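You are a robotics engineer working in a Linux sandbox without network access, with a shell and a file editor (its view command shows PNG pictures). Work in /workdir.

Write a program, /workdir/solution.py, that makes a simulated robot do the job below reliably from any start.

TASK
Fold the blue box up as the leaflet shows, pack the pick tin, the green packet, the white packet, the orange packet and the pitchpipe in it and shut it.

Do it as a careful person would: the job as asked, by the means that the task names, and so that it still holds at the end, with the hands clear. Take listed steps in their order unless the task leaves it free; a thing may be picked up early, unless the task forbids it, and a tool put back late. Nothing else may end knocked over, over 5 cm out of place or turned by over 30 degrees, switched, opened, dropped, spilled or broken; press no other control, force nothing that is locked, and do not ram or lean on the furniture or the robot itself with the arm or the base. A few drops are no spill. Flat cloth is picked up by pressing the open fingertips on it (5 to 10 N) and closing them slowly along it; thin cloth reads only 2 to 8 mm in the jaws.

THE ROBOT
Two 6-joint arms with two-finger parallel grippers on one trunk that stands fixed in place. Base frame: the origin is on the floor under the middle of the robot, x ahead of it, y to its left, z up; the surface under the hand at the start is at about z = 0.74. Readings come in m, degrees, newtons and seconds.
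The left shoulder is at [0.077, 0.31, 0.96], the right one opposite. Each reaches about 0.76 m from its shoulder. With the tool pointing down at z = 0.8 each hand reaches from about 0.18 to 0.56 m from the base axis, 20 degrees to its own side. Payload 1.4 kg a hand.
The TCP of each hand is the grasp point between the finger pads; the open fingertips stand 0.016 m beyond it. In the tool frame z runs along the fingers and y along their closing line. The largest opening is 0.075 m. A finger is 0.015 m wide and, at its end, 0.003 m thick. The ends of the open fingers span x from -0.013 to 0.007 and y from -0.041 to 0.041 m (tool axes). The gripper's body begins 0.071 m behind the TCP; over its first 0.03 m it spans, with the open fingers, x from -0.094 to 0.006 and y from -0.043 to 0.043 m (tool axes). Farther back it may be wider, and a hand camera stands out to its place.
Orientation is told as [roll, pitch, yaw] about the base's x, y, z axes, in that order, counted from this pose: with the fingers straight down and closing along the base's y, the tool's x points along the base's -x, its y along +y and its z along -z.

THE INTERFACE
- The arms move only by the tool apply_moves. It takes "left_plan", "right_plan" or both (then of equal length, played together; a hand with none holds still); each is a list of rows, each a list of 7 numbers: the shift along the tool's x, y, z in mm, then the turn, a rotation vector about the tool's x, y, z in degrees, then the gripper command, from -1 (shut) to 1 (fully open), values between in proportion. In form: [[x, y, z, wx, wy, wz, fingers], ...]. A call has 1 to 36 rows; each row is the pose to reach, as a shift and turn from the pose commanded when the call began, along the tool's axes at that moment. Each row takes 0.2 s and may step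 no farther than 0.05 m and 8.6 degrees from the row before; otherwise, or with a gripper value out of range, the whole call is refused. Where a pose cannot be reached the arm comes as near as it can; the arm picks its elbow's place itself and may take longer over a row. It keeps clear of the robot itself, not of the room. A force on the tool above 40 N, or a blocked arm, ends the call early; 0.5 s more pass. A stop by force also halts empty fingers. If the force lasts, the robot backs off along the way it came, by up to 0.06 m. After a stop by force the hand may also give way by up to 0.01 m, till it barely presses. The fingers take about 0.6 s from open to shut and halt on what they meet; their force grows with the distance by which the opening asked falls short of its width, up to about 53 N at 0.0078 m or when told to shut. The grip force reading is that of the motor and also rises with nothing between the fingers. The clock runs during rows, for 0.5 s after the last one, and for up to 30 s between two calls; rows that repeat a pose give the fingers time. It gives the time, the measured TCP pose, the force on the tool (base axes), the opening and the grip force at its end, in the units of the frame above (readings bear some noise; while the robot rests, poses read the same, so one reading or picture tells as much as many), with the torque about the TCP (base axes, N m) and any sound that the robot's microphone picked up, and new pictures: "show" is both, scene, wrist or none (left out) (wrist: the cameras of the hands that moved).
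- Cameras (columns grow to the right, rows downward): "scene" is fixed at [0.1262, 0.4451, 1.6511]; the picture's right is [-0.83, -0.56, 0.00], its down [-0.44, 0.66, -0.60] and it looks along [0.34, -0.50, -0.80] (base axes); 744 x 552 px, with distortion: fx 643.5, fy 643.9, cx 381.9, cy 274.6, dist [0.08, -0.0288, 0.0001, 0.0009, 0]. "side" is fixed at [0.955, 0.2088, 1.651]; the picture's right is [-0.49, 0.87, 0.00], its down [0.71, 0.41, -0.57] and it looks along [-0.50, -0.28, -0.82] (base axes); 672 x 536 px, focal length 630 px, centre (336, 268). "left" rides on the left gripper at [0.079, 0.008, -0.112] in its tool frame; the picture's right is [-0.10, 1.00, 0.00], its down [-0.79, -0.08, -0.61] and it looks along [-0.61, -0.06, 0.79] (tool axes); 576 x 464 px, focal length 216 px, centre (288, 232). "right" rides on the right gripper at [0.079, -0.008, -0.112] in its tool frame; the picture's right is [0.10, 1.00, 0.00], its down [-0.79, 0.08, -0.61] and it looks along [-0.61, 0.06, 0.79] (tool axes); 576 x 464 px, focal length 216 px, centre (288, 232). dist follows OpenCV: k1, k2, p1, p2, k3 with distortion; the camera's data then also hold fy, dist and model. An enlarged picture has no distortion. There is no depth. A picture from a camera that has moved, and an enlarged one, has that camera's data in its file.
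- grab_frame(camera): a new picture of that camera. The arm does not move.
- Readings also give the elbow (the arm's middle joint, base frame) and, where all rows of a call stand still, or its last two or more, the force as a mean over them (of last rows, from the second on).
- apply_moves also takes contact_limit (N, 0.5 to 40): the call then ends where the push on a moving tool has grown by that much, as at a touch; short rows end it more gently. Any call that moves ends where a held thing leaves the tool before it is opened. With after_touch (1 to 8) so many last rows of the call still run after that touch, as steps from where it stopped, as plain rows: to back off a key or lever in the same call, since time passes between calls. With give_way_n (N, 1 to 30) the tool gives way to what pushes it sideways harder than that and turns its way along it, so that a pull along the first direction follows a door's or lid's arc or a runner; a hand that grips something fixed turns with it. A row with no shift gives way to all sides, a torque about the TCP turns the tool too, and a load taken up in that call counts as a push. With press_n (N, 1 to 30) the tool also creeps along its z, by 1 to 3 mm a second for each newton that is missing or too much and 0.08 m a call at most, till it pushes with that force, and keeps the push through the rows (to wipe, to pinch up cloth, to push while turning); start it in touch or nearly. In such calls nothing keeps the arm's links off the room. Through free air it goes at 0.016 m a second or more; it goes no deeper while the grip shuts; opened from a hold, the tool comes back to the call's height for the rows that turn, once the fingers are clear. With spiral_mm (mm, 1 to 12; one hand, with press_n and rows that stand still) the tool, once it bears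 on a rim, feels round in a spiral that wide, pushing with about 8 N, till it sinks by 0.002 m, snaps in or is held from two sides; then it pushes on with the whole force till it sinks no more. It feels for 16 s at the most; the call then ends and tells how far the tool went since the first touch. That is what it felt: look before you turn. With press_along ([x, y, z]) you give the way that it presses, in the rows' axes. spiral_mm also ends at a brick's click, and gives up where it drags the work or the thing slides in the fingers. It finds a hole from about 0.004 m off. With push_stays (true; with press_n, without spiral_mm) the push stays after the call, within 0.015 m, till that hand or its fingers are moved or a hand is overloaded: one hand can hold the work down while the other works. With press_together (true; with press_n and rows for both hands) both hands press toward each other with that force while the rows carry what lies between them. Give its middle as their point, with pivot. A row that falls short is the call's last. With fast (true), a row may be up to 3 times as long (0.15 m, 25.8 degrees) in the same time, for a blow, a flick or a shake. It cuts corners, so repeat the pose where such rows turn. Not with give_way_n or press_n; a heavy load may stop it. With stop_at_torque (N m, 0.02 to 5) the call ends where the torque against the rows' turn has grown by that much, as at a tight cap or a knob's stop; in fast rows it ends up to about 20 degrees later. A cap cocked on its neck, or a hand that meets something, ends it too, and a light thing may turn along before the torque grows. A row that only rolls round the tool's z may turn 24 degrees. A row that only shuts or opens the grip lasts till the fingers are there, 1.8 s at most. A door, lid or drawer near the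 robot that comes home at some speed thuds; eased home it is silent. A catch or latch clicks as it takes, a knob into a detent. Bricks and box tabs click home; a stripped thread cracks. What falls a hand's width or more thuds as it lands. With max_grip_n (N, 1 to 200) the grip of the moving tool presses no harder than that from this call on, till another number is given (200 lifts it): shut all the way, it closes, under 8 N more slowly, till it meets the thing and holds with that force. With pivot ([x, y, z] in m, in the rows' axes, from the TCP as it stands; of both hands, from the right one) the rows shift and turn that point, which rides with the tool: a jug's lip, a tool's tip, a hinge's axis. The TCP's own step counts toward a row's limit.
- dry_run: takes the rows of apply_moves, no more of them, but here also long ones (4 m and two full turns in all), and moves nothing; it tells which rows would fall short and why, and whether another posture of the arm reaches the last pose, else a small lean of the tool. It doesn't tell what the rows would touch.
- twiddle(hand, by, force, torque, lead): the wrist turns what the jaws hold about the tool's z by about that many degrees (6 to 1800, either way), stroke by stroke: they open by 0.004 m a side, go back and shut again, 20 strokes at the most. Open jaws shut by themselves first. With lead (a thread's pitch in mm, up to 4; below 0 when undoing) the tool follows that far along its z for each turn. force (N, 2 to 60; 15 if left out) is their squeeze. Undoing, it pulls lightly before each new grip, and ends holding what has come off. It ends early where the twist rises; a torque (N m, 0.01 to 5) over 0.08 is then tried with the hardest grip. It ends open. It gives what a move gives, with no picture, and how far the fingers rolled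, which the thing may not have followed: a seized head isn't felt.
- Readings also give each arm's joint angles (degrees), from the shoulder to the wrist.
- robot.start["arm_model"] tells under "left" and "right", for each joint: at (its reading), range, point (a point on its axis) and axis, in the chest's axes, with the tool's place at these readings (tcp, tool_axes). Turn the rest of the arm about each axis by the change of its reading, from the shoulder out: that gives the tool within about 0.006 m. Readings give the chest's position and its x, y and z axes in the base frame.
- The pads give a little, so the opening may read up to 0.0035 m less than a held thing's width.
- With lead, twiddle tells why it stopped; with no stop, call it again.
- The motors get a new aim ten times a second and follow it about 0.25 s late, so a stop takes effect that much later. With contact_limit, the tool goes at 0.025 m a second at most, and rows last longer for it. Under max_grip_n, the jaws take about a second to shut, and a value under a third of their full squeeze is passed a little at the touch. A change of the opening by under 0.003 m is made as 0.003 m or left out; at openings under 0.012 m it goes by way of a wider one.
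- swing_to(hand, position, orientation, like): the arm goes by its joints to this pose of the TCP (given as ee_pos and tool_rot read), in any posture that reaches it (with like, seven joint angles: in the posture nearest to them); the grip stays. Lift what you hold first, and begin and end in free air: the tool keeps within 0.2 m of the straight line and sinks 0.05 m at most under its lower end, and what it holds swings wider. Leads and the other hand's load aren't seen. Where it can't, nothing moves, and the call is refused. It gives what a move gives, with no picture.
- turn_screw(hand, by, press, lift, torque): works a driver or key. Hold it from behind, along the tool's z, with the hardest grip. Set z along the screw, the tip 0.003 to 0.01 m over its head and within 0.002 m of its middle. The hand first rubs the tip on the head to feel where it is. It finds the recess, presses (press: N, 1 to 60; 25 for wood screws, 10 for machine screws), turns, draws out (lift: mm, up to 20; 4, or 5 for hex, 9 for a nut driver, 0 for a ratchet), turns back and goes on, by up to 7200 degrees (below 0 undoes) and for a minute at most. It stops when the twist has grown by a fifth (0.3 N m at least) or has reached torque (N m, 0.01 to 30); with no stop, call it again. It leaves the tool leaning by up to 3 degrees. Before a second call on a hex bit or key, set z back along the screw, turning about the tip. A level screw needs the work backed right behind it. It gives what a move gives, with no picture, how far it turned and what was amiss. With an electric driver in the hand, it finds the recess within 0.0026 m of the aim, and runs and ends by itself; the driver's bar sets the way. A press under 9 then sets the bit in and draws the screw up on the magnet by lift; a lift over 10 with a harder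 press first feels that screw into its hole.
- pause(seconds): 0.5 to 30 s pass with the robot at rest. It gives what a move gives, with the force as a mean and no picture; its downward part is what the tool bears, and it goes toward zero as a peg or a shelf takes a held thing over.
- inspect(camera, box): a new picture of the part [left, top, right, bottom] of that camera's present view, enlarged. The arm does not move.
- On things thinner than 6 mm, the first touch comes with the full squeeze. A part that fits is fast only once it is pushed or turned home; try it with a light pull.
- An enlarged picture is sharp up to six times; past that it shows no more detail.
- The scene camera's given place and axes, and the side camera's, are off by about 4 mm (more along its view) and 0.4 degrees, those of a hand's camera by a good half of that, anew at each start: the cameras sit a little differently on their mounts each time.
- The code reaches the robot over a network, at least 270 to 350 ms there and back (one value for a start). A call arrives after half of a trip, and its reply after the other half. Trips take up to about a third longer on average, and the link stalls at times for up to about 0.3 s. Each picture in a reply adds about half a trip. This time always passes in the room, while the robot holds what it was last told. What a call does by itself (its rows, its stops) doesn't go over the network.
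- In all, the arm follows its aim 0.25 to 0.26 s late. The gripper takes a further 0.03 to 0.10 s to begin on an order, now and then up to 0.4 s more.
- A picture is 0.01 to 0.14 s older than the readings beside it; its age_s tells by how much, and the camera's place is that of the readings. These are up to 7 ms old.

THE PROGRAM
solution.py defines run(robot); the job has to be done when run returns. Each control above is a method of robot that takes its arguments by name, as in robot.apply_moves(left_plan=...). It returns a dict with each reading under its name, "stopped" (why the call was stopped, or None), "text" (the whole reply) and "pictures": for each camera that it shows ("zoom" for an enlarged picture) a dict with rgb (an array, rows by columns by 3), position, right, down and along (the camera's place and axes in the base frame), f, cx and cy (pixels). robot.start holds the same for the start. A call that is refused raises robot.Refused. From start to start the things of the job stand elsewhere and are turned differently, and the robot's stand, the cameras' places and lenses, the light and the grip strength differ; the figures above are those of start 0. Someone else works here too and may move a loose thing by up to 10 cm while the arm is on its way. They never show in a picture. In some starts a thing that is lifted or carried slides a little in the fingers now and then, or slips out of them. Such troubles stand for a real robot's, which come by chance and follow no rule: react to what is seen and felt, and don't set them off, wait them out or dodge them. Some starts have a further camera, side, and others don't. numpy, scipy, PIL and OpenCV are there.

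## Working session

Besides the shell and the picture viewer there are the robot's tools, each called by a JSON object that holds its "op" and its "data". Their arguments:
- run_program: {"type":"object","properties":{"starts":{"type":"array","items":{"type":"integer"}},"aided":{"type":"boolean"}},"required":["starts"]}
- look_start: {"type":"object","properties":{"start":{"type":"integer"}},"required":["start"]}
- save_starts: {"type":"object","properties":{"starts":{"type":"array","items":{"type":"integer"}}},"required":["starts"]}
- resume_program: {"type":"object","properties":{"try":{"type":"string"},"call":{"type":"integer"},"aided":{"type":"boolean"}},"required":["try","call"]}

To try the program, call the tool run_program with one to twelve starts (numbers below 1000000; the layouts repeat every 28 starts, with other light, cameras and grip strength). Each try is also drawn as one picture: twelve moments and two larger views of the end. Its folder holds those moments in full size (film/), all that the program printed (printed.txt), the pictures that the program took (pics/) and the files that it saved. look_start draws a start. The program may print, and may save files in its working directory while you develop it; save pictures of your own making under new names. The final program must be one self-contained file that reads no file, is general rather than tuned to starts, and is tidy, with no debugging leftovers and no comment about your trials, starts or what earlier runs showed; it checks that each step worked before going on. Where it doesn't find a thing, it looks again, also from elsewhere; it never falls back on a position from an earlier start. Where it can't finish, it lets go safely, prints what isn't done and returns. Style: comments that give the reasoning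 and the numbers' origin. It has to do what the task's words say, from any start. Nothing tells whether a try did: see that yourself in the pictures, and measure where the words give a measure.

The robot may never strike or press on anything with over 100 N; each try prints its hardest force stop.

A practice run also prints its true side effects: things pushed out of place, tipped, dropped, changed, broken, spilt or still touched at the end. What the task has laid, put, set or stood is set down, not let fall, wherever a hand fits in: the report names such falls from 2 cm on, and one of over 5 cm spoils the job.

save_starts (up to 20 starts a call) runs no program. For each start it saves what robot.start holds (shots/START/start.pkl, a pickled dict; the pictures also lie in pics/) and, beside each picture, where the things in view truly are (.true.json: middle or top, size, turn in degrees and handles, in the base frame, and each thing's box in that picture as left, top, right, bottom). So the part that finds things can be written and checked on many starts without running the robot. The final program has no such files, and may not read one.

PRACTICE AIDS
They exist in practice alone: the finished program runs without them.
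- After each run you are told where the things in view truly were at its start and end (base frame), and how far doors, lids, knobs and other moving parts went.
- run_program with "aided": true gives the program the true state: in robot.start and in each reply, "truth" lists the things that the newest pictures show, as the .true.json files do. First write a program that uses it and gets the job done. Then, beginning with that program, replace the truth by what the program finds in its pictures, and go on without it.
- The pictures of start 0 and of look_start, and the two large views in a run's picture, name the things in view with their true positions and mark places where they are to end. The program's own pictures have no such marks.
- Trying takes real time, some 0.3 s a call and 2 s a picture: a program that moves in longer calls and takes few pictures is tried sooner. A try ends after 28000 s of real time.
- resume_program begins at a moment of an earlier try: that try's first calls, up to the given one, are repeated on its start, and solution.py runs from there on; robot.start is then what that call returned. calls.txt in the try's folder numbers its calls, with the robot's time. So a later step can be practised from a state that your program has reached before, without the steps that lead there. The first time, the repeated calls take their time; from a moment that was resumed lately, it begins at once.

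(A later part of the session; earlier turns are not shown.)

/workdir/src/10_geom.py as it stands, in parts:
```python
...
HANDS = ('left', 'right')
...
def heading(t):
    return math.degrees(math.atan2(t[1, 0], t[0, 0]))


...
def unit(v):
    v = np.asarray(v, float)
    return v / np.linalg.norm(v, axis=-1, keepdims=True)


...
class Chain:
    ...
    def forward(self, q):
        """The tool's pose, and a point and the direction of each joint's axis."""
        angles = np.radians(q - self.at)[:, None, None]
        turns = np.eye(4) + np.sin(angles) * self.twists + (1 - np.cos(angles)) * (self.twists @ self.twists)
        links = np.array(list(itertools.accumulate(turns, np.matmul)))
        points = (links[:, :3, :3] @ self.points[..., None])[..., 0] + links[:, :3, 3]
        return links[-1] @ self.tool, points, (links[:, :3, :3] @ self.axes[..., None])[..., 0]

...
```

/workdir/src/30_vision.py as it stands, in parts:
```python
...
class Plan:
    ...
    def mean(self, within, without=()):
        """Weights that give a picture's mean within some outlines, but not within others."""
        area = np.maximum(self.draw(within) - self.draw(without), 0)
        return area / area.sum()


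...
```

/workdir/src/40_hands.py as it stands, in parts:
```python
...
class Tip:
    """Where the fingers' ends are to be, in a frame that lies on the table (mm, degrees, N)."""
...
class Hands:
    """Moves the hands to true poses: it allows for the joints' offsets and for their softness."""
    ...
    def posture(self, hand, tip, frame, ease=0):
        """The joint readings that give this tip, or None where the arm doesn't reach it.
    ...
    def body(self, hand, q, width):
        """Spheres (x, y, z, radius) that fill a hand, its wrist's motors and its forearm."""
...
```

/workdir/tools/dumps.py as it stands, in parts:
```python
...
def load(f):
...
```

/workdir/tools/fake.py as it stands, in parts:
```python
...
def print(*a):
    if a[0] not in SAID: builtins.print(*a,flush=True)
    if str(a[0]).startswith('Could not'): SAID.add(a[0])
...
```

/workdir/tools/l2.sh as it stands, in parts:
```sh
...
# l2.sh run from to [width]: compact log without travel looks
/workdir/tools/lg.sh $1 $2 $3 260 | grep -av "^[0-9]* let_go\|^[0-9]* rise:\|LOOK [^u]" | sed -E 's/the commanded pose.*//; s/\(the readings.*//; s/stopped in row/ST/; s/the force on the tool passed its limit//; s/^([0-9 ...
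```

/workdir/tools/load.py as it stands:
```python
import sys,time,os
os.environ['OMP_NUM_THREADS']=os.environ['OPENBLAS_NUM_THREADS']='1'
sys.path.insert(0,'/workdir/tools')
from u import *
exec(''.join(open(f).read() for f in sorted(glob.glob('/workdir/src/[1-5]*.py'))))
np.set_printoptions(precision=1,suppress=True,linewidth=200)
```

```bash
cd /workdir; cat > /tmp/t5.py <<'E'
exec(open('/workdir/tools/dumps.py').read())
d,W,views=load('/workdir/runs/089_start51/look320.pkl'); c=W.hands.chain['left']
for a in (2,6,10,14,18,22,26,30,34,38,42,50,60):
    t,p,ax=c.forward(np.array([0,50,a,50,90,0.])); 
    print(a, round(np.linalg.norm((p[3]-p[1])[[0,2]])*1000,1),end=' | ')
print(); print(np.round(p*1000),np.round(t[:3,3]*1000))
import glob
J={h:[] for h in HANDS}
for f in glob.glob('/workdir/runs/089_start*/look*.pkl'):
    d=pickle.load(open(f,'rb'))
    if not d['pics']: continue
    r=d['pics'][-1][1]
    for h in HANDS:
        j=r[h+'_joint angles'][3]
        if j<36: J[h].append((d['tag'],j,np.linalg.norm(r[h+'_ft_force'])))
for h in HANDS:
    T=collections.defaultdict(list)
    for t,j,F in J[h]: T[t].append((round(j),round(F)))
    for t,v in T.items(): print(h[0],t,len(v),sorted(v)[:9])
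E
python3 /tmp/t5.py
```

```text
2 513.6 | 6 515.1 | 10 516.0 | 14 516.3 | 18 515.9 | 22 514.9 | 26 513.3 | 30 511.1 | 34 508.3 | 38 504.8 | 42 500.7 | 50 490.7 | 60 474.8 | 
[[  60.  300.  919.]
 [  80.  300.  960.]
 [ 282.  300. 1130.]
 [ 533.  300. 1102.]
 [ 595.  300. 1046.]
 [ 570.  300.  999.]] [574. 300. 861.]
l carry:1371 19 [(20, 4), (21, 4), (22, 4), (22, 4), (22, 5), (23, 4), (23, 5), (23, 5), (24, 7)]
l until:1159 39 [(19, 3), (20, 4), (20, 4), (20, 4), (20, 4), (20, 4), (20, 4), (20, 4), (20, 4)]
l carry:1351 7 [(4, 2), (22, 2), (25, 6), (30, 4), (32, 8), (35, 6), (35, 11)]
l roll_front:1697 3 [(16, 1), (33, 8), (35, 9)]
l reach_for_box:1439 1 [(35, 10)]
r prise:1574 8 [(26, 5), (27, 6), (28, 8), (30, 2), (30, 8), (31, 3), (34, 7), (34, 8)]
r until:1159 2 [(26, 1), (32, 5)]
r carry:1351 2 [(22, 3), (35, 10)]
```

```bash
cd /workdir; N=$(grep -a -n "out of reach" runs/089_start55/log.txt | head -1 | cut -d: -f1); sed -n "$((N-12)),$((N+14))p" runs/089_start55/log.txt | sed -E 's/the commanded pose.*//; s/ box\([^ ]*//' | cut -c1-170; echo == 54;  N=$(grep -a -n "out of reach" runs/089_start54/log.txt | head -1 | cut -d: -f1); sed -n "$((N-9)),$((N+8))p" runs/089_start54/log.txt | sed -E 's/the commanded pose.*//; s/ box\([^ ]*//' | cut -c1-170; python3 - <<'E'
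import pickle,glob
last=None
for f in sorted(glob.glob('/workdir/runs/089_start54/look*.pkl')):
    d=pickle.load(open(f,'rb')); t=d['truth'].get('hand brush')
    if t and (t['centre'],t['yaw'])!=last: last=(t['centre'],t['yaw']); print(f[-7:-4],d['tag'],last,t.get('size'))
E
grep -a stopped runs/089_start43/log.txt | cut -c1-150
```

```text
374 carry:1364 r(12,179,64)w25F(1,1,-2) 
375 carry:1366 r(9,178,9)w25F(-1,0,3) 
376 carry:1369 r(11,180,10)w33F(-1,-2,2) 
377 carry:1370 r(12,180,77)w33F(1,1,-2) 
379 LOCATE carry:1371 2p white:(-2,-6)2 moved 8
381 LOOK until:1159 2p 0.2s 381/340 e(-3,-3)0.2 s(-5,-14)2
382 carry:1350 l(3,176,59)w44F(-1,0,2) 
384 LOCATE carry:1351 2p white:(2,-6)2 moved 4
385 carry:1356 l(0,177,48)w44F(1,1,2) 
386 carry:1357 l(0,175,9)w44F(0,0,1) 
387 carry:1358 l(1,175,8)w25F(0,1,2) 
388 carry:1363 l(1,176,64)w25F(2,-1,-3) 
389 carry:1364 l(-22,4,68)w25F(-3,8,0) left hand out of reach, approached as far as the arm can: row 8 (row 8: the arm would meet the other
>> Could not pack all five things (out of reach); looking again.
390 let_go:1145 l(-21,4,69)w41F(-3,5,0) 
391 let_go:1145 
392 rise:1020 l(-21,4,69)w41F(-3,4,0) left hand out of reach, approached as far as the arm can: row 1 (row 1: the arm would meet the other
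393 rise:1020 l(-21,4,69)w41F(-4,4,0) left hand out of reach, approached as far as the arm can: row 1 (row 1: the arm would meet the other
394 rise:1020 
395 rise:1020 l(-21,4,69)w41F(-3,3,-1) left hand out of reach, approached as far as the arm can: row 1 (row 1: the arm would meet the other
397 LOOK until:1159 2p 0.2s 391/361 e(-3,-3)0.2 s(-5,-15)2
398 carry:1350 l(2,177,52)w44F(4,-3,-2) 
401 look_in:1303 l(28,9,87)w75F(0,1,-1) 
404 locate:1294 
407 LOCATE carry:1351 7p white:(-2,-1)-3 moved 175
410 LOOK until:1159 3p 0.2s 529/449 e(-2,-3)0.1 s(-6,-15)2
411 carry:1350 r(-82,-196,54)w56F(2,0,-2) 
== 54
326 carry:1366 l(-26,52,8)w35F(2,-2,7) 
327 carry:1369 l(-26,50,7)w43F(-1,1,3) 
328 carry:1370 l(-24,49,77)w43F(-2,2,-1) 
329 look_in:1303 l(29,10,86)w75F(-6,4,0) 
331 LOCATE carry:1371 2p green:(-1,-2)-2 moved 4
333 LOOK until:1159 2p 0.2s 300/268 e(-1,-1)1.5 s(-4,-2)-1
334 carry:1350 l(284,250,56)w75F(17,-3,5) 
>> 335 RESYNC left confirm_aim:1034
337 LOCATE carry:1351 2p white:(-2,4)-5 moved 0
338 carry:1356 l(291,250,52)w75F(-2,0,0) left hand out of reach, approached as far as the arm can: row 3 (row 3: joint 3 at its end (1 is at 
>> Could not pack all five things (out of reach); looking again.
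339 let_go:1145 l(291,250,52)w75F(-1,0,1) 
340 let_go:1145 
341 rise:1020 l(127,287,18)w75F(6,-1,-3) heard: thud
343 LOOK until:1159 2p 0.2s 220/214 e(-1,-4)2.1 s(-4,0)-1
344 carry:1350 l(278,256,53)w75F(-6,1,-1) 
346 LOCATE carry:1351 2p white:(-4,2)1 moved 3
347 carry:1356 l(282,257,47)w75F(-8,2,-1) 
023 survey ([0.455, 0.335, 0.889], -88.0) [0.284, 0.036, 0.078]
218 lock_front:1756 l(6,85,5)w2F(0,1,4) r(-66,-48,11)w16F(-1,0,0) box(3,1,2)3/0 inner:106 top:70 stopped in row 6 (right hand): the held thing left th
253 fork_flap:1846 l(-29,20,6)w60F(3,-2,7) r(251,-35,39)w8F(-1,0,1) box(-0,-2,1)2/0 flap:88 lid:-0 stopped in row 7 (right hand): the held thing left 
438 swing_lid:1962 box(0,-1,1)2/0 stopped in row 23 (right hand): the force on the tool passed its limit at 40 N (the readings are fro
>> Could not shut the lid (stopped in row 23 (right hand): the force on the tool passed its limit at 40 N (the readings are from after the stop); the 
```

```bash
cd /workdir; cut -c1-170 runs/089_start46/log.txt | tail -8; ls runs/089_start46/look*; cat > /tmp/t6.py <<'E'
exec(open('/workdir/tools/dumps.py').read())
import glob
f=sorted(glob.glob('/workdir/runs/089_start46/look*'))
d,W,views=load(f[0]); print(d['table'][:2,3],heading(d['table']),len(views))
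pal=np.uint8([[100,160,200],[60,80,120],[128,128,128],[255,0,0],[0,0,255],[0,255,0],[0,128,255],[255,255,255],[0,0,0]])
vs=[views[0],views[1],views[3]]
cv2.imwrite('/workdir/v/a.png',np.vstack([np.hstack([cv2.resize(v.rgb[:,:,::-1],(400,310)) for v in vs]),np.hstack([cv2.resize(pal[v.label],(400,310)) for v in vs])]))
E
python3 /tmp/t6.py
```

```text
21 reach_for_box:1438 l(42,65,59)w0F(2,0,1) r(23,-57,60)w0F(2,4,-2) box(-2,-4,1)-1/0 
30 LOOK reach_for_box:1439 9p 1.3s FAILED e(-2,-4)-0.8
SURVEY table [110.  80.] -45.0 box [430.1 -62.7] -35 bias [-2.  -4.2] pick :(1,2)1 green:-- white:(2,-1)4 orang:-- pitch:-- off {'left': ([0., 0., 0., 0., 0., 0.]), 'righ
>> NOT DONE survey: the box is not to be seen as it should be
31 let_go:1145 l(42,66,58)w16F(2,-1,1) box(0,0,1)-1/0 
32 let_go:1145 r(23,-57,60)w16F(1,1,-1) box(0,0,1)-1/0 
33 rise:1020 l(-31,62,24)w16F(-1,0,3) box(0,0,1)-1/0 
>> 34 RESYNC left confirm_aim:1034
runs/089_start46/look017.pkl
runs/089_start46/look020.pkl
runs/089_start46/look030.pkl
[ 0.2 -0.4] 0.5 11
```

View /workdir/v/a.png

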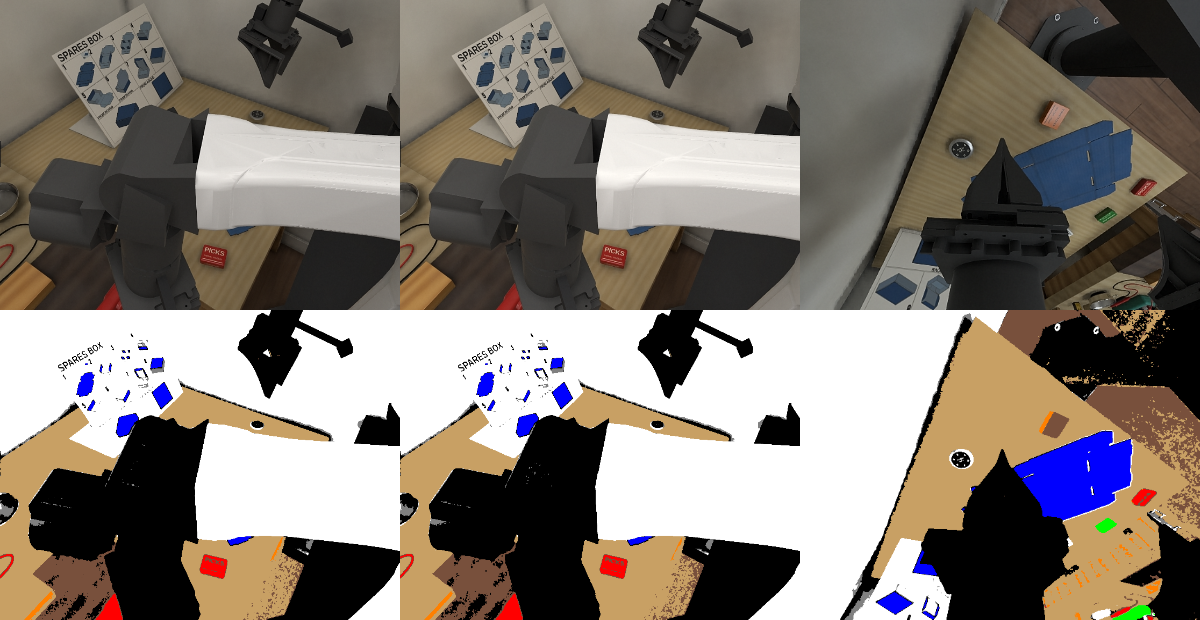

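```bash
cd /workdir; head -12 runs/089_start46/log.txt | cut -c1-200; cat > /tmp/t7.py <<'E'
exec(open('/workdir/tools/dumps.py').read())
for n in('017','020','030'):
    d=pickle.load(open(f'/workdir/runs/089_start46/look{n}.pkl','rb'))
    for c,r in d['pics'][:3]: print(n,c,r['left_joint angles'],r['left_ee_pos'],np.round(r['pictures'][c]['position'],2).tolist())
print(d['model']['arm_model']['left']['at'],d['model']['arm_model']['left']['tcp'])
import glob
for f in sorted(glob.glob('/workdir/shots/*/start.pkl'),key=lambda f:int(f.split('/')[-2])):
    s=pickle.load(open(f,'rb')); print(f.split('/')[-2],[int(x*100) for x in s['pictures']['scene']['position']],[int(x*100) for x in s['left_ee_pos']],'side' in s['pictures'],end=' ; ')
E
python3 /tmp/t7.py
```

```text
>> NOSIDE
5 tour:1191 box(-333,-212,1)8/0 
8 tour:1191 l(-412,-302,75)w0F(6,-2,0) r(-254,-461,76)w0F(3,3,-1) box(-333,-212,1)8/0 
11 tour:1191 l(-263,-124,91)w0F(-7,-1,0) r(-77,-313,89)w0F(-4,-2,0) box(-333,-212,1)8/0 
14 tour:1191 l(-344,-167,77)w0F(3,1,0) r(-247,-265,81)w0F(3,2,0) box(-333,-212,1)8/0 
21 reach_for_box:1438 l(42,65,59)w0F(2,0,1) r(23,-57,60)w0F(2,4,-2) box(-2,-4,1)-1/0 
30 LOOK reach_for_box:1439 9p 1.3s FAILED e(-2,-4)-0.8
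SURVEY table [110.  80.] -45.0 box [430.1 -62.7] -35 bias [-2.  -4.2] pick :(1,2)1 green:-- white:(2,-1)4 orang:-- pitch:-- off {'left': ([0., 0., 0., 0., 0., 0.]), 'right': ([0., 0., 0., 0., 0., 0.])
>> NOT DONE survey: the box is not to be seen as it should be
31 let_go:1145 l(42,66,58)w16F(2,-1,1) box(0,0,1)-1/0 
32 let_go:1145 r(23,-57,60)w16F(1,1,-1) box(0,0,1)-1/0 
33 rise:1020 l(-31,62,24)w16F(-1,0,3) box(0,0,1)-1/0 
017 scene [-20.4, -3.6, 0.0, 95.8, 84.7, 90.6, -55.0] [0.2701, 0.4183, 1.033] [0.16, 0.51, 1.44]
017 scene [-20.4, -3.6, 0.0, 95.8, 84.7, 90.6, -55.0] [0.2701, 0.4183, 1.033] [0.16, 0.51, 1.44]
017 left [42.4, 51.0, 0.0, 43.8, 82.3, 80.6, 17.9] [0.3608, -0.0299, 0.9276] [0.3, 0.03, 1.04]
020 scene [35.1, 43.9, 0.0, 80.1, 32.4, 83.6, 30.1] [0.4457, -0.0207, 0.8306] [0.16, 0.51, 1.44]
020 scene [35.1, 43.9, 0.0, 80.1, 32.4, 83.6, 30.1] [0.4457, -0.0207, 0.8306] [0.16, 0.51, 1.44]
020 scene [35.1, 43.9, 0.0, 80.1, 32.4, 83.6, 30.1] [0.4457, -0.0207, 0.8306] [0.16, 0.51, 1.44]
030 scene [31.6, 69.1, 0.0, 36.1, 57.2, 71.3, -7.1] [0.5012, -0.0278, 0.8122] [0.16, 0.51, 1.44]
030 left [31.6, 69.1, 0.0, 36.1, 57.2, 71.3, -7.1] [0.5012, -0.0278, 0.8122] [0.44, 0.07, 0.88]
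030 right [31.6, 69.1, 0.0, 36.1, 57.2, 71.3, -7.1] [0.5012, -0.0278, 0.8122] [0.31, -0.06, 0.89]
[32.26, 18.03, 0.0, 90.02, 72.31, 89.72, 31.93] [0.313, 0.1118, -0.0077]
0 [12, 44, 165] [27, 44, 99] True ; 1 [65, 55, 162] [30, 38, 95] True ; 2 [47, 37, 154] [26, 4, 95] True ; 3 [14, 47, 164] [27, 43, 99] True ; 4 [65, 120, 211] [27, 43, 98] True ; 5 [13, 45, 167] [26, 45, 101] True ; 6 [30, 63, 144] [32, 9, 95] True ; 7 [76, 66, 141] [30, 36, 94] True ; 8 [60, 68, 147] [30, 38, 94] True ; 9 [80, 60, 148] [29, 41, 97] True ; 10 [90, 21, 156] [26, 7, 101] True ; 11 [6, 61, 193] [29, 40, 95] True ; 12 [3, 52, 172] [34, 50, 95] True ; 13 [41, 54, 160] [30, 37, 94] True ; 14 [15, 54, 137] [27, 3, 95] True ; 15 [61, 102, 170] [28, 43, 95] True ; 16 [13, 47, 164] [27, 44, 97] True ; 17 [44, 60, 150] [31, 12, 98] True ; 18 [82, 63, 182] [31, 11, 95] True ; 19 [18, 50, 163] [28, 43, 95] True ; 20 [94, 50, 162] [34, 39, 95] True ; 21 [56, 79, 142] [36, 46, 95] True ; 22 [26, 63, 142] [26, 7, 101] True ; 23 [46, 60, 165] [34, 49, 95] True ; 24 [-3, 29, 169] [26, 45, 100] True ; 25 [47, 71, 157] [37, 45, 95] True ; 26 [44, 59, 163] [28, 43, 95] True ; 27 [2, 39, 163] [30, 39, 95] True ; 28 [90, -30, 160] [27, 44, 100] True ; 29 [66, 79, 188] [30, 38, 95] True ; 30 [25, 51, 162] [38, 43, 95] True ; 31 [13, 42, 165] [27, 43, 97] True ; 
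```

{"op": "save_starts", "data": {"starts": [100,101,102,103,104,105,106,107,108,109,110,111,112,113,114,115,116,117,118,119]}}

```text
shots/100: start.pkl, pics/000_scene.true.json, pics/000_right.true.json, pics/000_left.true.json, pics/000_side.true.json
shots/101: start.pkl, pics/000_scene.true.json, pics/000_right.true.json, pics/000_left.true.json, pics/000_side.true.json
shots/102: start.pkl, pics/000_scene.true.json, pics/000_right.true.json, pics/000_left.true.json, pics/000_side.true.json
shots/103: start.pkl, pics/000_scene.true.json, pics/000_right.true.json, pics/000_left.true.json, pics/000_side.true.json
shots/104: start.pkl, pics/000_scene.true.json, pics/000_right.true.json, pics/000_left.true.json, pics/000_side.true.json
shots/105: start.pkl, pics/000_scene.true.json, pics/000_right.true.json, pics/000_left.true.json, pics/000_side.true.json
shots/106: start.pkl, pics/000_scene.true.json, pics/000_right.true.json, pics/000_left.true.json, pics/000_side.true.json
shots/107: start.pkl, pics/000_scene.true.json, pics/000_right.true.json, pics/000_left.true.json, pics/000_side.true.json
shots/108: start.pkl, pics/000_scene.true.json, pics/000_right.true.json, pics/000_left.true.json, pics/000_side.true.json
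shots/109: start.pkl, pics/000_scene.true.json, pics/000_right.true.json, pics/000_left.true.json, pics/000_side.true.json
shots/110: start.pkl, pics/000_scene.true.json, pics/000_right.true.json, pics/000_left.true.json, pics/000_side.true.json
shots/111: start.pkl, pics/000_scene.true.json, pics/000_right.true.json, pics/000_left.true.json, pics/000_side.true.json
shots/112: start.pkl, pics/000_scene.true.json, pics/000_right.true.json, pics/000_left.true.json, pics/000_side.true.json
shots/113: start.pkl, pics/000_scene.true.json, pics/000_right.true.json, pics/000_left.true.json, pics/000_side.true.json
shots/114: start.pkl, pics/000_scene.true.json, pics/000_right.true.json, pics/000_left.true.json, pics/000_side.true.json
shots/115: start.pkl, pics/000_scene.true.json, pics/000_right.true.json, pics/000_left.true.json, pics/000_side.true.json
shots/116: start.pkl, pics/000_scene.true.json, pics/000_right.true.json, pics/000_left.true.json, pics/000_side.true.json
shots/117: start.pkl, pics/000_scene.true.json, pics/000_right.true.json, pics/000_left.true.json, pics/000_side.true.json
shots/118: start.pkl, pics/000_scene.true.json, pics/000_right.true.json, pics/000_left.true.json, pics/000_side.true.json
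shots/119: start.pkl, pics/000_scene.true.json, pics/000_right.true.json, pics/000_left.true.json, pics/000_side.true.json
```

```bash
cd /workdir; cat > /tmp/t8.py <<'E'
exec(open('/workdir/tools/dumps.py').read())
import glob
class R: pass
grid=np.array([(x,y,.75) for x in np.arange(.28,.66,.04) for y in np.arange(-.3,.21,.04)])
C=[(270,420,1020,-35),(250,250,1020,-20),(230,520,1020,-35),(120,530,1020,30),(240,140,1020,-30)]
ims=[]
for f in sorted(glob.glob('/workdir/shots/*/start.pkl'),key=lambda f:int(f.split('/')[-2])):
    s=pickle.load(open(f,'rb')); r=R(); r.start=s; H=Hands(r); n=int(f.split('/')[-2])
    cam=np.array(s['pictures']['scene']['position']); o=[]
    for x,y,z,yaw in C:
        q=H.posture('left',Tip((x,y,z),yaw=yaw),np.eye(4),45)
        if q is None: o.append(-1); continue
        b=H.body('left',q,0); p=H.chain['left'].forward(q)[1]; b=np.vstack([b,[(*(p[1]+k/5*(p[2]-p[1])),.04) for k in range(6)]])
        d=unit(grid-cam); dist=np.linalg.norm(np.cross(d[:,None],(b[:,:3]-cam)[None]),axis=-1)
        o.append(int(100*(dist<b[:,3]+.005).any(1).mean()))
    if o[0]>8 or n>=100: print(n,n%28,np.int32(cam*100),np.int32(np.array(s['left_ee_pos'])*100),o,'' if 'side' in s['pictures'] else 'NOSIDE',np.int32(np.array(s['pictures']['side']['position'])*100))
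E
python3 /tmp/t8.py
```

```text
3 3 [ 14  47 164] [27 43 99] [12, 53, 0, 0, 32]  [-15  83 223]
6 6 [ 30  63 144] [32  9 95] [56, 11, 6, 0, 0]  [ 72 122 189]
11 11 [  6  61 193] [29 40 95] [13, 33, 0, 0, 31]  [ 89  24 164]
12 12 [  3  52 172] [34 50 95] [18, 53, 0, 0, 40]  [ 96  28 172]
14 14 [ 15  54 137] [27  3 95] [63, 42, 99, 3, 6]  [ 73  59 182]
16 16 [ 13  47 164] [27 44 97] [13, 52, 0, 0, 35]  [ 58  93 179]
19 19 [ 18  50 163] [28 43 95] [16, 52, 0, 0, 25]  [ 90 -31 163]
22 22 [ 26  63 142] [ 26   7 101] [83, 19, 47, 0, 1]  [ 16 104 208]
30 2 [ 25  51 162] [38 43 95] [14, 36, 0, 0, 14]  [ 91  44 162]
100 16 [ 50  63 160] [ 27  44 101] [1, 0, 0, 0, 0]  [-66 127 228]
101 17 [ 79  71 142] [35 48 95] [0, 0, 0, 0, 0]  [ -1 163 232]
102 18 [ 16  47 169] [ 27  44 101] [5, 40, 0, 0, 30]  [ 77  49 169]
103 19 [ 80  57 154] [28 43 99] [0, 0, 0, 0, 0]  [-29 143 134]
104 20 [  8 117 161] [ 26  29 101] [39, 6, 57, 19, 0]  [-85  21 184]
105 21 [ 51  62 158] [28 42 97] [0, 0, 0, 0, 0]  [ 96 102 213]
106 22 [ 45  69 135] [31 12 95] [0, 0, 0, 0, 0]  [ -4 117 186]
107 23 [ 51  67 159] [ 27  44 100] [0, 0, 0, 0, 0]  [ 51 119 213]
108 24 [ 58  81 147] [26 45 97] [0, 0, 0, 0, 0]  [ 20   2 184]
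109 25 [ 55  72 150] [29 40 95] [0, 0, 0, 0, 0]  [ 67 170 227]
110 26 [ 31  56 164] [ 28  42 100] [12, 23, 0, 0, 6]  [ 93  88 176]
111 27 [  0  30 165] [30 39 95] [0, 17, 0, 0, 44]  [-37  58 225]
112 0 [-10  42 155] [34 50 95] [29, 44, 16, 13, 48]  [ 56  73 155]
113 1 [ 57  63 157] [30 38 95] [0, 0, 0, 0, 0]  [ 29 -22 183]
114 2 [ 18  43 164] [29 39 94] [1, 44, 0, 0, 30]  [ -9  81 222]
115 3 [ 17  55 159] [27 44 97] [40, 54, 1, 0, 19]  [100 -31 159]
116 4 [ 13  87 160] [32  9 95] [63, 23, 71, 5, 5]  [ 74  49 152]
117 5 [ 67  78 142] [ 26  45 101] [0, 0, 0, 0, 0]  [-10  68 124]
118 6 [ 38  63 170] [35 48 95] [6, 10, 0, 0, 2]  [ 88 -32 170]
119 7 [ 73  60 150] [30 36 96] [0, 0, 0, 0, 0]  [ -3  41 151]
```

```bash
cd /workdir; grep -al "slipped" runs/*/log.txt; grep -a "left the tool\|held thing left" runs/*/log.txt | awk '{print $2}' | cut -d: -f1 | sort | uniq -c; grep -a "refound" runs/*/log.txt | cut -c1-90; grep -a "LOCATE.*moved [0-9][0-9]" runs/08*/log.txt | awk '$NF>24' | cut -c6-110; sed -n 1,118p src/10_geom.py | grep -n "class \|^def \|^import\|^from" | tr '\n' ' '; cat tools/fakeall.sh; wc -l tools/fake.py
```

```text
      7 Could
      2 exp
      4 fork_flap
     23 lock_front
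      5 prise
      2 roll_front
      6 roll_inner_wall
runs/064_start4/log.txt:>> refound 108 pick :(-96,-47)49
runs/066_start4/log.txt:>> refound 108 pick :(-96,-47)49
runs/069_start2/log.txt:>> refound 104 pick :(2,-0)-1
runs/081_start0/log.txt:>> refound 39 orang:(17,-37)23
runs/081_start0/log.txt:>> refound 36 orang:(1,-5)-1
runs/081_start0/log.txt:>> refound 36 orang:(17,-37)17
runs/081_start0/log.txt:>> refound 36 orang:(1,-5)-1
runs/081_start0/log.txt:>> refound 37 orang:(19,-37)41
runs/081_start0/log.txt:>> refound 37 orang:(1,-5)-1
runs/081_start0/log.txt:>> refound 37 orang:(19,-37)35
runs/081_start0/log.txt:>> refound 37 orang:(1,-5)-1
runs/081_start0/log.txt:>> refound 37 orang:(19,-37)35
runs/081_start0/log.txt:>> refound 37 orang:(1,-5)-1
runs/085_start0/log.txt:>> refound 84 pitch:(2,-0)0
runs/089_start51/log.txt:>> refound 24 green:(-8,-0)-1
runs/089_start54/log.txt:>> refound 66 pitch:(7,2)0
085_start8/log.txt:350 LOCATE carry:1331 2p pitch:(-6,-7)0 moved 59
089_start45/log.txt:280 LOCATE carry:1351 7p pick :(-7,3)-5 moved 80
089_start45/log.txt:312 LOCATE carry:1371 2p pick :(-23,21)1 moved 26
089_start47/log.txt:259 LOCATE carry:1351 2p pick :(-1,-4)-6 moved 93
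089_start55/log.txt:407 LOCATE carry:1351 7p white:(-2,-1)-3 moved 175
1:import collections 2:import contextlib 3:import dataclasses 4:import functools 5:import itertools 6:import math 7:import re 9:import cv2 10:import numpy as np 11:from scipy.linalg import block_diag 12:from scipy.spatial.distance import cdist 13:from scipy.spatial.transform import Rotation 23:class Trouble(Exception): 27:class Slipped(Trouble): 33:def rot_vec(degrees): 37:def rot_z(degrees): 41:def vec_rot(matrix): 48:def pose(position=(0, 0, 0), axes=np.eye(3)): 54:def on_table(x, y, yaw=0.0): 59:def heading(t): 63:def inverse(t): 67:def apply(t, points): 71:def turn_about(point, axis, degrees): 76:def unit(v): 81:def wrap(degrees, period=360): 85:def blend(a, b, s): 91:def gap(a, b): 96:def rectangle(x0, x1, y0, y1): 100:def distances(blocks, spheres): 109:def between(these, those): 114:def read_pose(reply, hand): #!/bin/bash
cd /workdir; (timeout 500 python3 tools/fake.py "${1:-[0,1,2,3,4,5,6,7,8,9,10,11,13]}" > /tmp/f1.txt 2>&1 & timeout 500 python3 tools/fake.py "${2:-list(range(14,20))+list(range(21,28))}" > /tmp/f2.txt 2>&1; wait); cat /tmp/f1.txt /tmp/f2.txt | sed 's/ calls.*cpu//' | cut -c1-420
80 tools/fake.py
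```

```bash
cd /workdir; cat tools/fake.py
```

```text
"""kinematic stand-in: runs the whole job with perfect sight; reports reach and clearance"""
exec(open('/workdir/tools/load.py').read().replace('[1-5]','[1-6]'))
OX={2:.05,3:.05,23:.05,26:.05,1:-.05,9:-.05,14:-.05,17:-.05,27:-.05}
OY={**{i:-.05 for i in(1,2,9,11,14,15,25,26)},**{i:-.1 for i in (7,8,13,27)}}
def table(i): i%=28; return on_table(.24+OX.get(i,0),-.435+OY.get(i,0)) if i!=20 else on_table(.55,-.14,44.5)
NAMES=['fin']*2*len(COARSE_FACE)+['palm']*9+['neck']*2+['stalk']*4+['cam','m5a','m5b','m4','fa1','fa2','fa3','elb']
class Fake:
    class Refused(Exception): pass
    def __init__(s,i):
        s.st=pickle.load(open(f'/workdir/shots/{i}/start.pkl','rb')); s.ch={h:Chain(s.st,h) for h in HANDS}
        s.T={h:read_pose(s.st,h) for h in HANDS}; s.q={h:np.array(s.st[h+'_joint angles'])[Chain.USED] for h in HANDS}; s.w={h:75 for h in HANDS}
        s.t=0; s.job=None; s.held={}; s.start=s.reply(); s.m={}; s.why=collections.defaultdict(str); s.calls=0
    def reply(s):
        r=dict(s.st); r.update(stopped=None,text='click click',clock=s.t)
        for h in HANDS:
            r[h+'_ee_pos']=s.T[h][:3,3]; r[h+'_tool_rot']=Rotation.from_matrix(s.T[h][:3,:3]@TOOL_DOWN).as_euler('xyz',degrees=True)
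            q=np.zeros(7); q[Chain.USED]=s.q[h]; r[h+'_joint angles']=q; r[h+'_grip_width']=max(s.w[h],s.held.get(h,0))*MM
        return r
    def note(s,k,v,why=''):
        f=sys._getframe(); names=[]
        while f: names.append(f.f_code.co_name); f=f.f_back
        names=[n for n in names if n not in('note','np2','check','apply_moves','play','go','<lambda>','until','attempt','<module>','main','hold','approach','grip','travel_alone')]
        names+=['end','end']; key=(names[1]+'*' if names[0]=='travel' and names[1]!='travel' else names[2]+'*' if names[0]=='travel' else names[0],k)
        s.why[key]=why if v<s.m.get(key,999) else s.why[key]; s.m[key]=min(s.m.get(key,999),v)
    def check(s):
        J=s.job
        if J is None or J.table is None: return
        B={h:J.hands.body(h,s.q[h],s.w[h]) for h in HANDS}; A=np.vstack(list(B.values())); l,r=B.values()
        g=between(l,r); i,j=np.unravel_index(g.argmin(),g.shape); s.note('hands',g.min()*1000-15,NAMES[i]+'-'+NAMES[j]+str([np.round(apply(inverse(J.box.frame),s.T[h][:3,3])*1000).astype(int).tolist() for h in HANDS]).replace(' ',''))
        s.note('beam',distances([BEAM],A).min()*1000)
        for n,b in zip(('wall','bench','brush','leaflet'),ROOM[1:]): s.note(n,distances([(J.table,*b)],A).min()*1000)
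        s.note('table',distances([(J.table,*ROOM[0])],A[A[:,3]>0.0115]).min()*1000+5)
    def apply_moves(s,**kw):
        T0=dict(s.T); n=len(kw.get('left_plan') or kw['right_plan']); s.calls+=1
        for k in range(n):
            ch=False
            for h in HANDS:
                if h+'_plan' in kw:
                    r=kw[h+'_plan'][k]; T=T0[h]@pose(np.array(r[:3])*MM,rot_vec(r[3:6])); g=gap(T,s.T[h])
                    assert g[0]<0.05 and g[1]<8.6,g
                    s.T[h]=T; s.w[h]=(r[6]+1)*37.5; q0=s.q[h]; s.q[h],ok=s.ch[h].solve(T,s.q[h],0)
                    if not ok: s.note('joint '+h,-1)
                    if 'max_grip_n' in kw: s.held[h]={15:66,200:0}.get(kw['max_grip_n'],getattr(s,'across',0))
                    ch|=g[0]>1e-5 or g[1]>1e-3
            if ch: s.check()
        s.t+=n*.2+.9
        return s.reply()
class FakeJob(Job):
    def look(s,step_back=False): s.doubts={}; s.nlooks=getattr(s,'nlooks',0)+1
    def locate(s,thing,hand,look_in=True): look_in and s.in_box(thing) and s.look_in(hand)
    def carry(s,thing,grip,end,height): s.hands.robot.across=min(np.ptp(grip.rim[:,1])*1000,grip.tip.width-8); s.log.append(f'^{height}'); return super().carry(thing,grip,end,height)
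    def shift_thing(s,thing,spots):
        if len(s.log)>22: raise Trouble('loop')
        a=s.places[thing]; ok=super().shift_thing(thing,spots); s.log.append(f'{thing.name[:2]}:{gap(a,s.places[thing])[0]*1000:.0f}' if ok else thing.name[:2]+':NO'); return ok
    def survey(s):
        s.hands.rise(1.04); s.hands.travel(np.eye(4), {'left': PARKED['left']}, [BEAM]); t=truth(s.i); s.log=[]
        s.table=table(s.i); b=t['blue box']; s.box=Box(on_table(*b['centre'][:2],b['yaw']+90),{})
        s.eyes.views=lambda h:[]; s.eyes.view=lambda h:None; s.eyes.feel=lambda *a:0; s.log.append(f'T{len(s.tour())}')
        s.places={th:on_table(*t[th.name]['centre'][:2],t[th.name]['yaw']) for th in THINGS}
        tips = {h: Tip((-25, k * 62, CARD + 2), (-18, k * 16)) for h, k in SIGN.items()}; f=s.over_blank(); s.reach_for_box(tips,f); s.bear(f,tips,14); s.go(frame=f, **{h: [tip.shifted(0, 0, 60)] for h, tip in tips.items()})
_np=Hands.needed_posture
def np2(s,hand,tip,frame,ease):
    if ease==12 and s.posture(hand,tip,frame) is None: s.robot.note('ease '+hand,-next((e for e in (3,6,9,12) if s.posture(hand,tip,frame,e) is not None),99))
    return _np(s,hand,tip,frame,ease)
Hands.needed_posture=np2
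import builtins
def print(*a):
    if a[0] not in SAID: builtins.print(*a,flush=True)
    if str(a[0]).startswith('Could not'): SAID.add(a[0])
SAID=set()
def main(i,lim=dict(hands=25,beam=15,wall=8,bench=8,brush=8,leaflet=8,table=8)):
    f=Fake(i); J=FakeJob(f); J.i=i; f.job=J; t0=time.time()
    for st in J.steps():
        try: st()
        except Trouble as e:
            print('  FAIL',st.__name__,e)
            break
    sys.stdout.reconfigure(line_buffering=True); print(i,OX.get(i,0),OY.get(i,0),f'{f.t:.0f}s {f.calls} calls {J.nlooks} looks cpu {time.time()-t0:.0f}',' '.join(J.log)[:150],'|',' '.join(f'{a}/{k}:{v:.0f}'+(f.why[a,k] if os.environ.get('WHY') else '') for (a,k),v in f.m.items() if v<lim.get(k,-3)))
if __name__=='__main__':
    for i in eval(sys.argv[1]): main(i)
```

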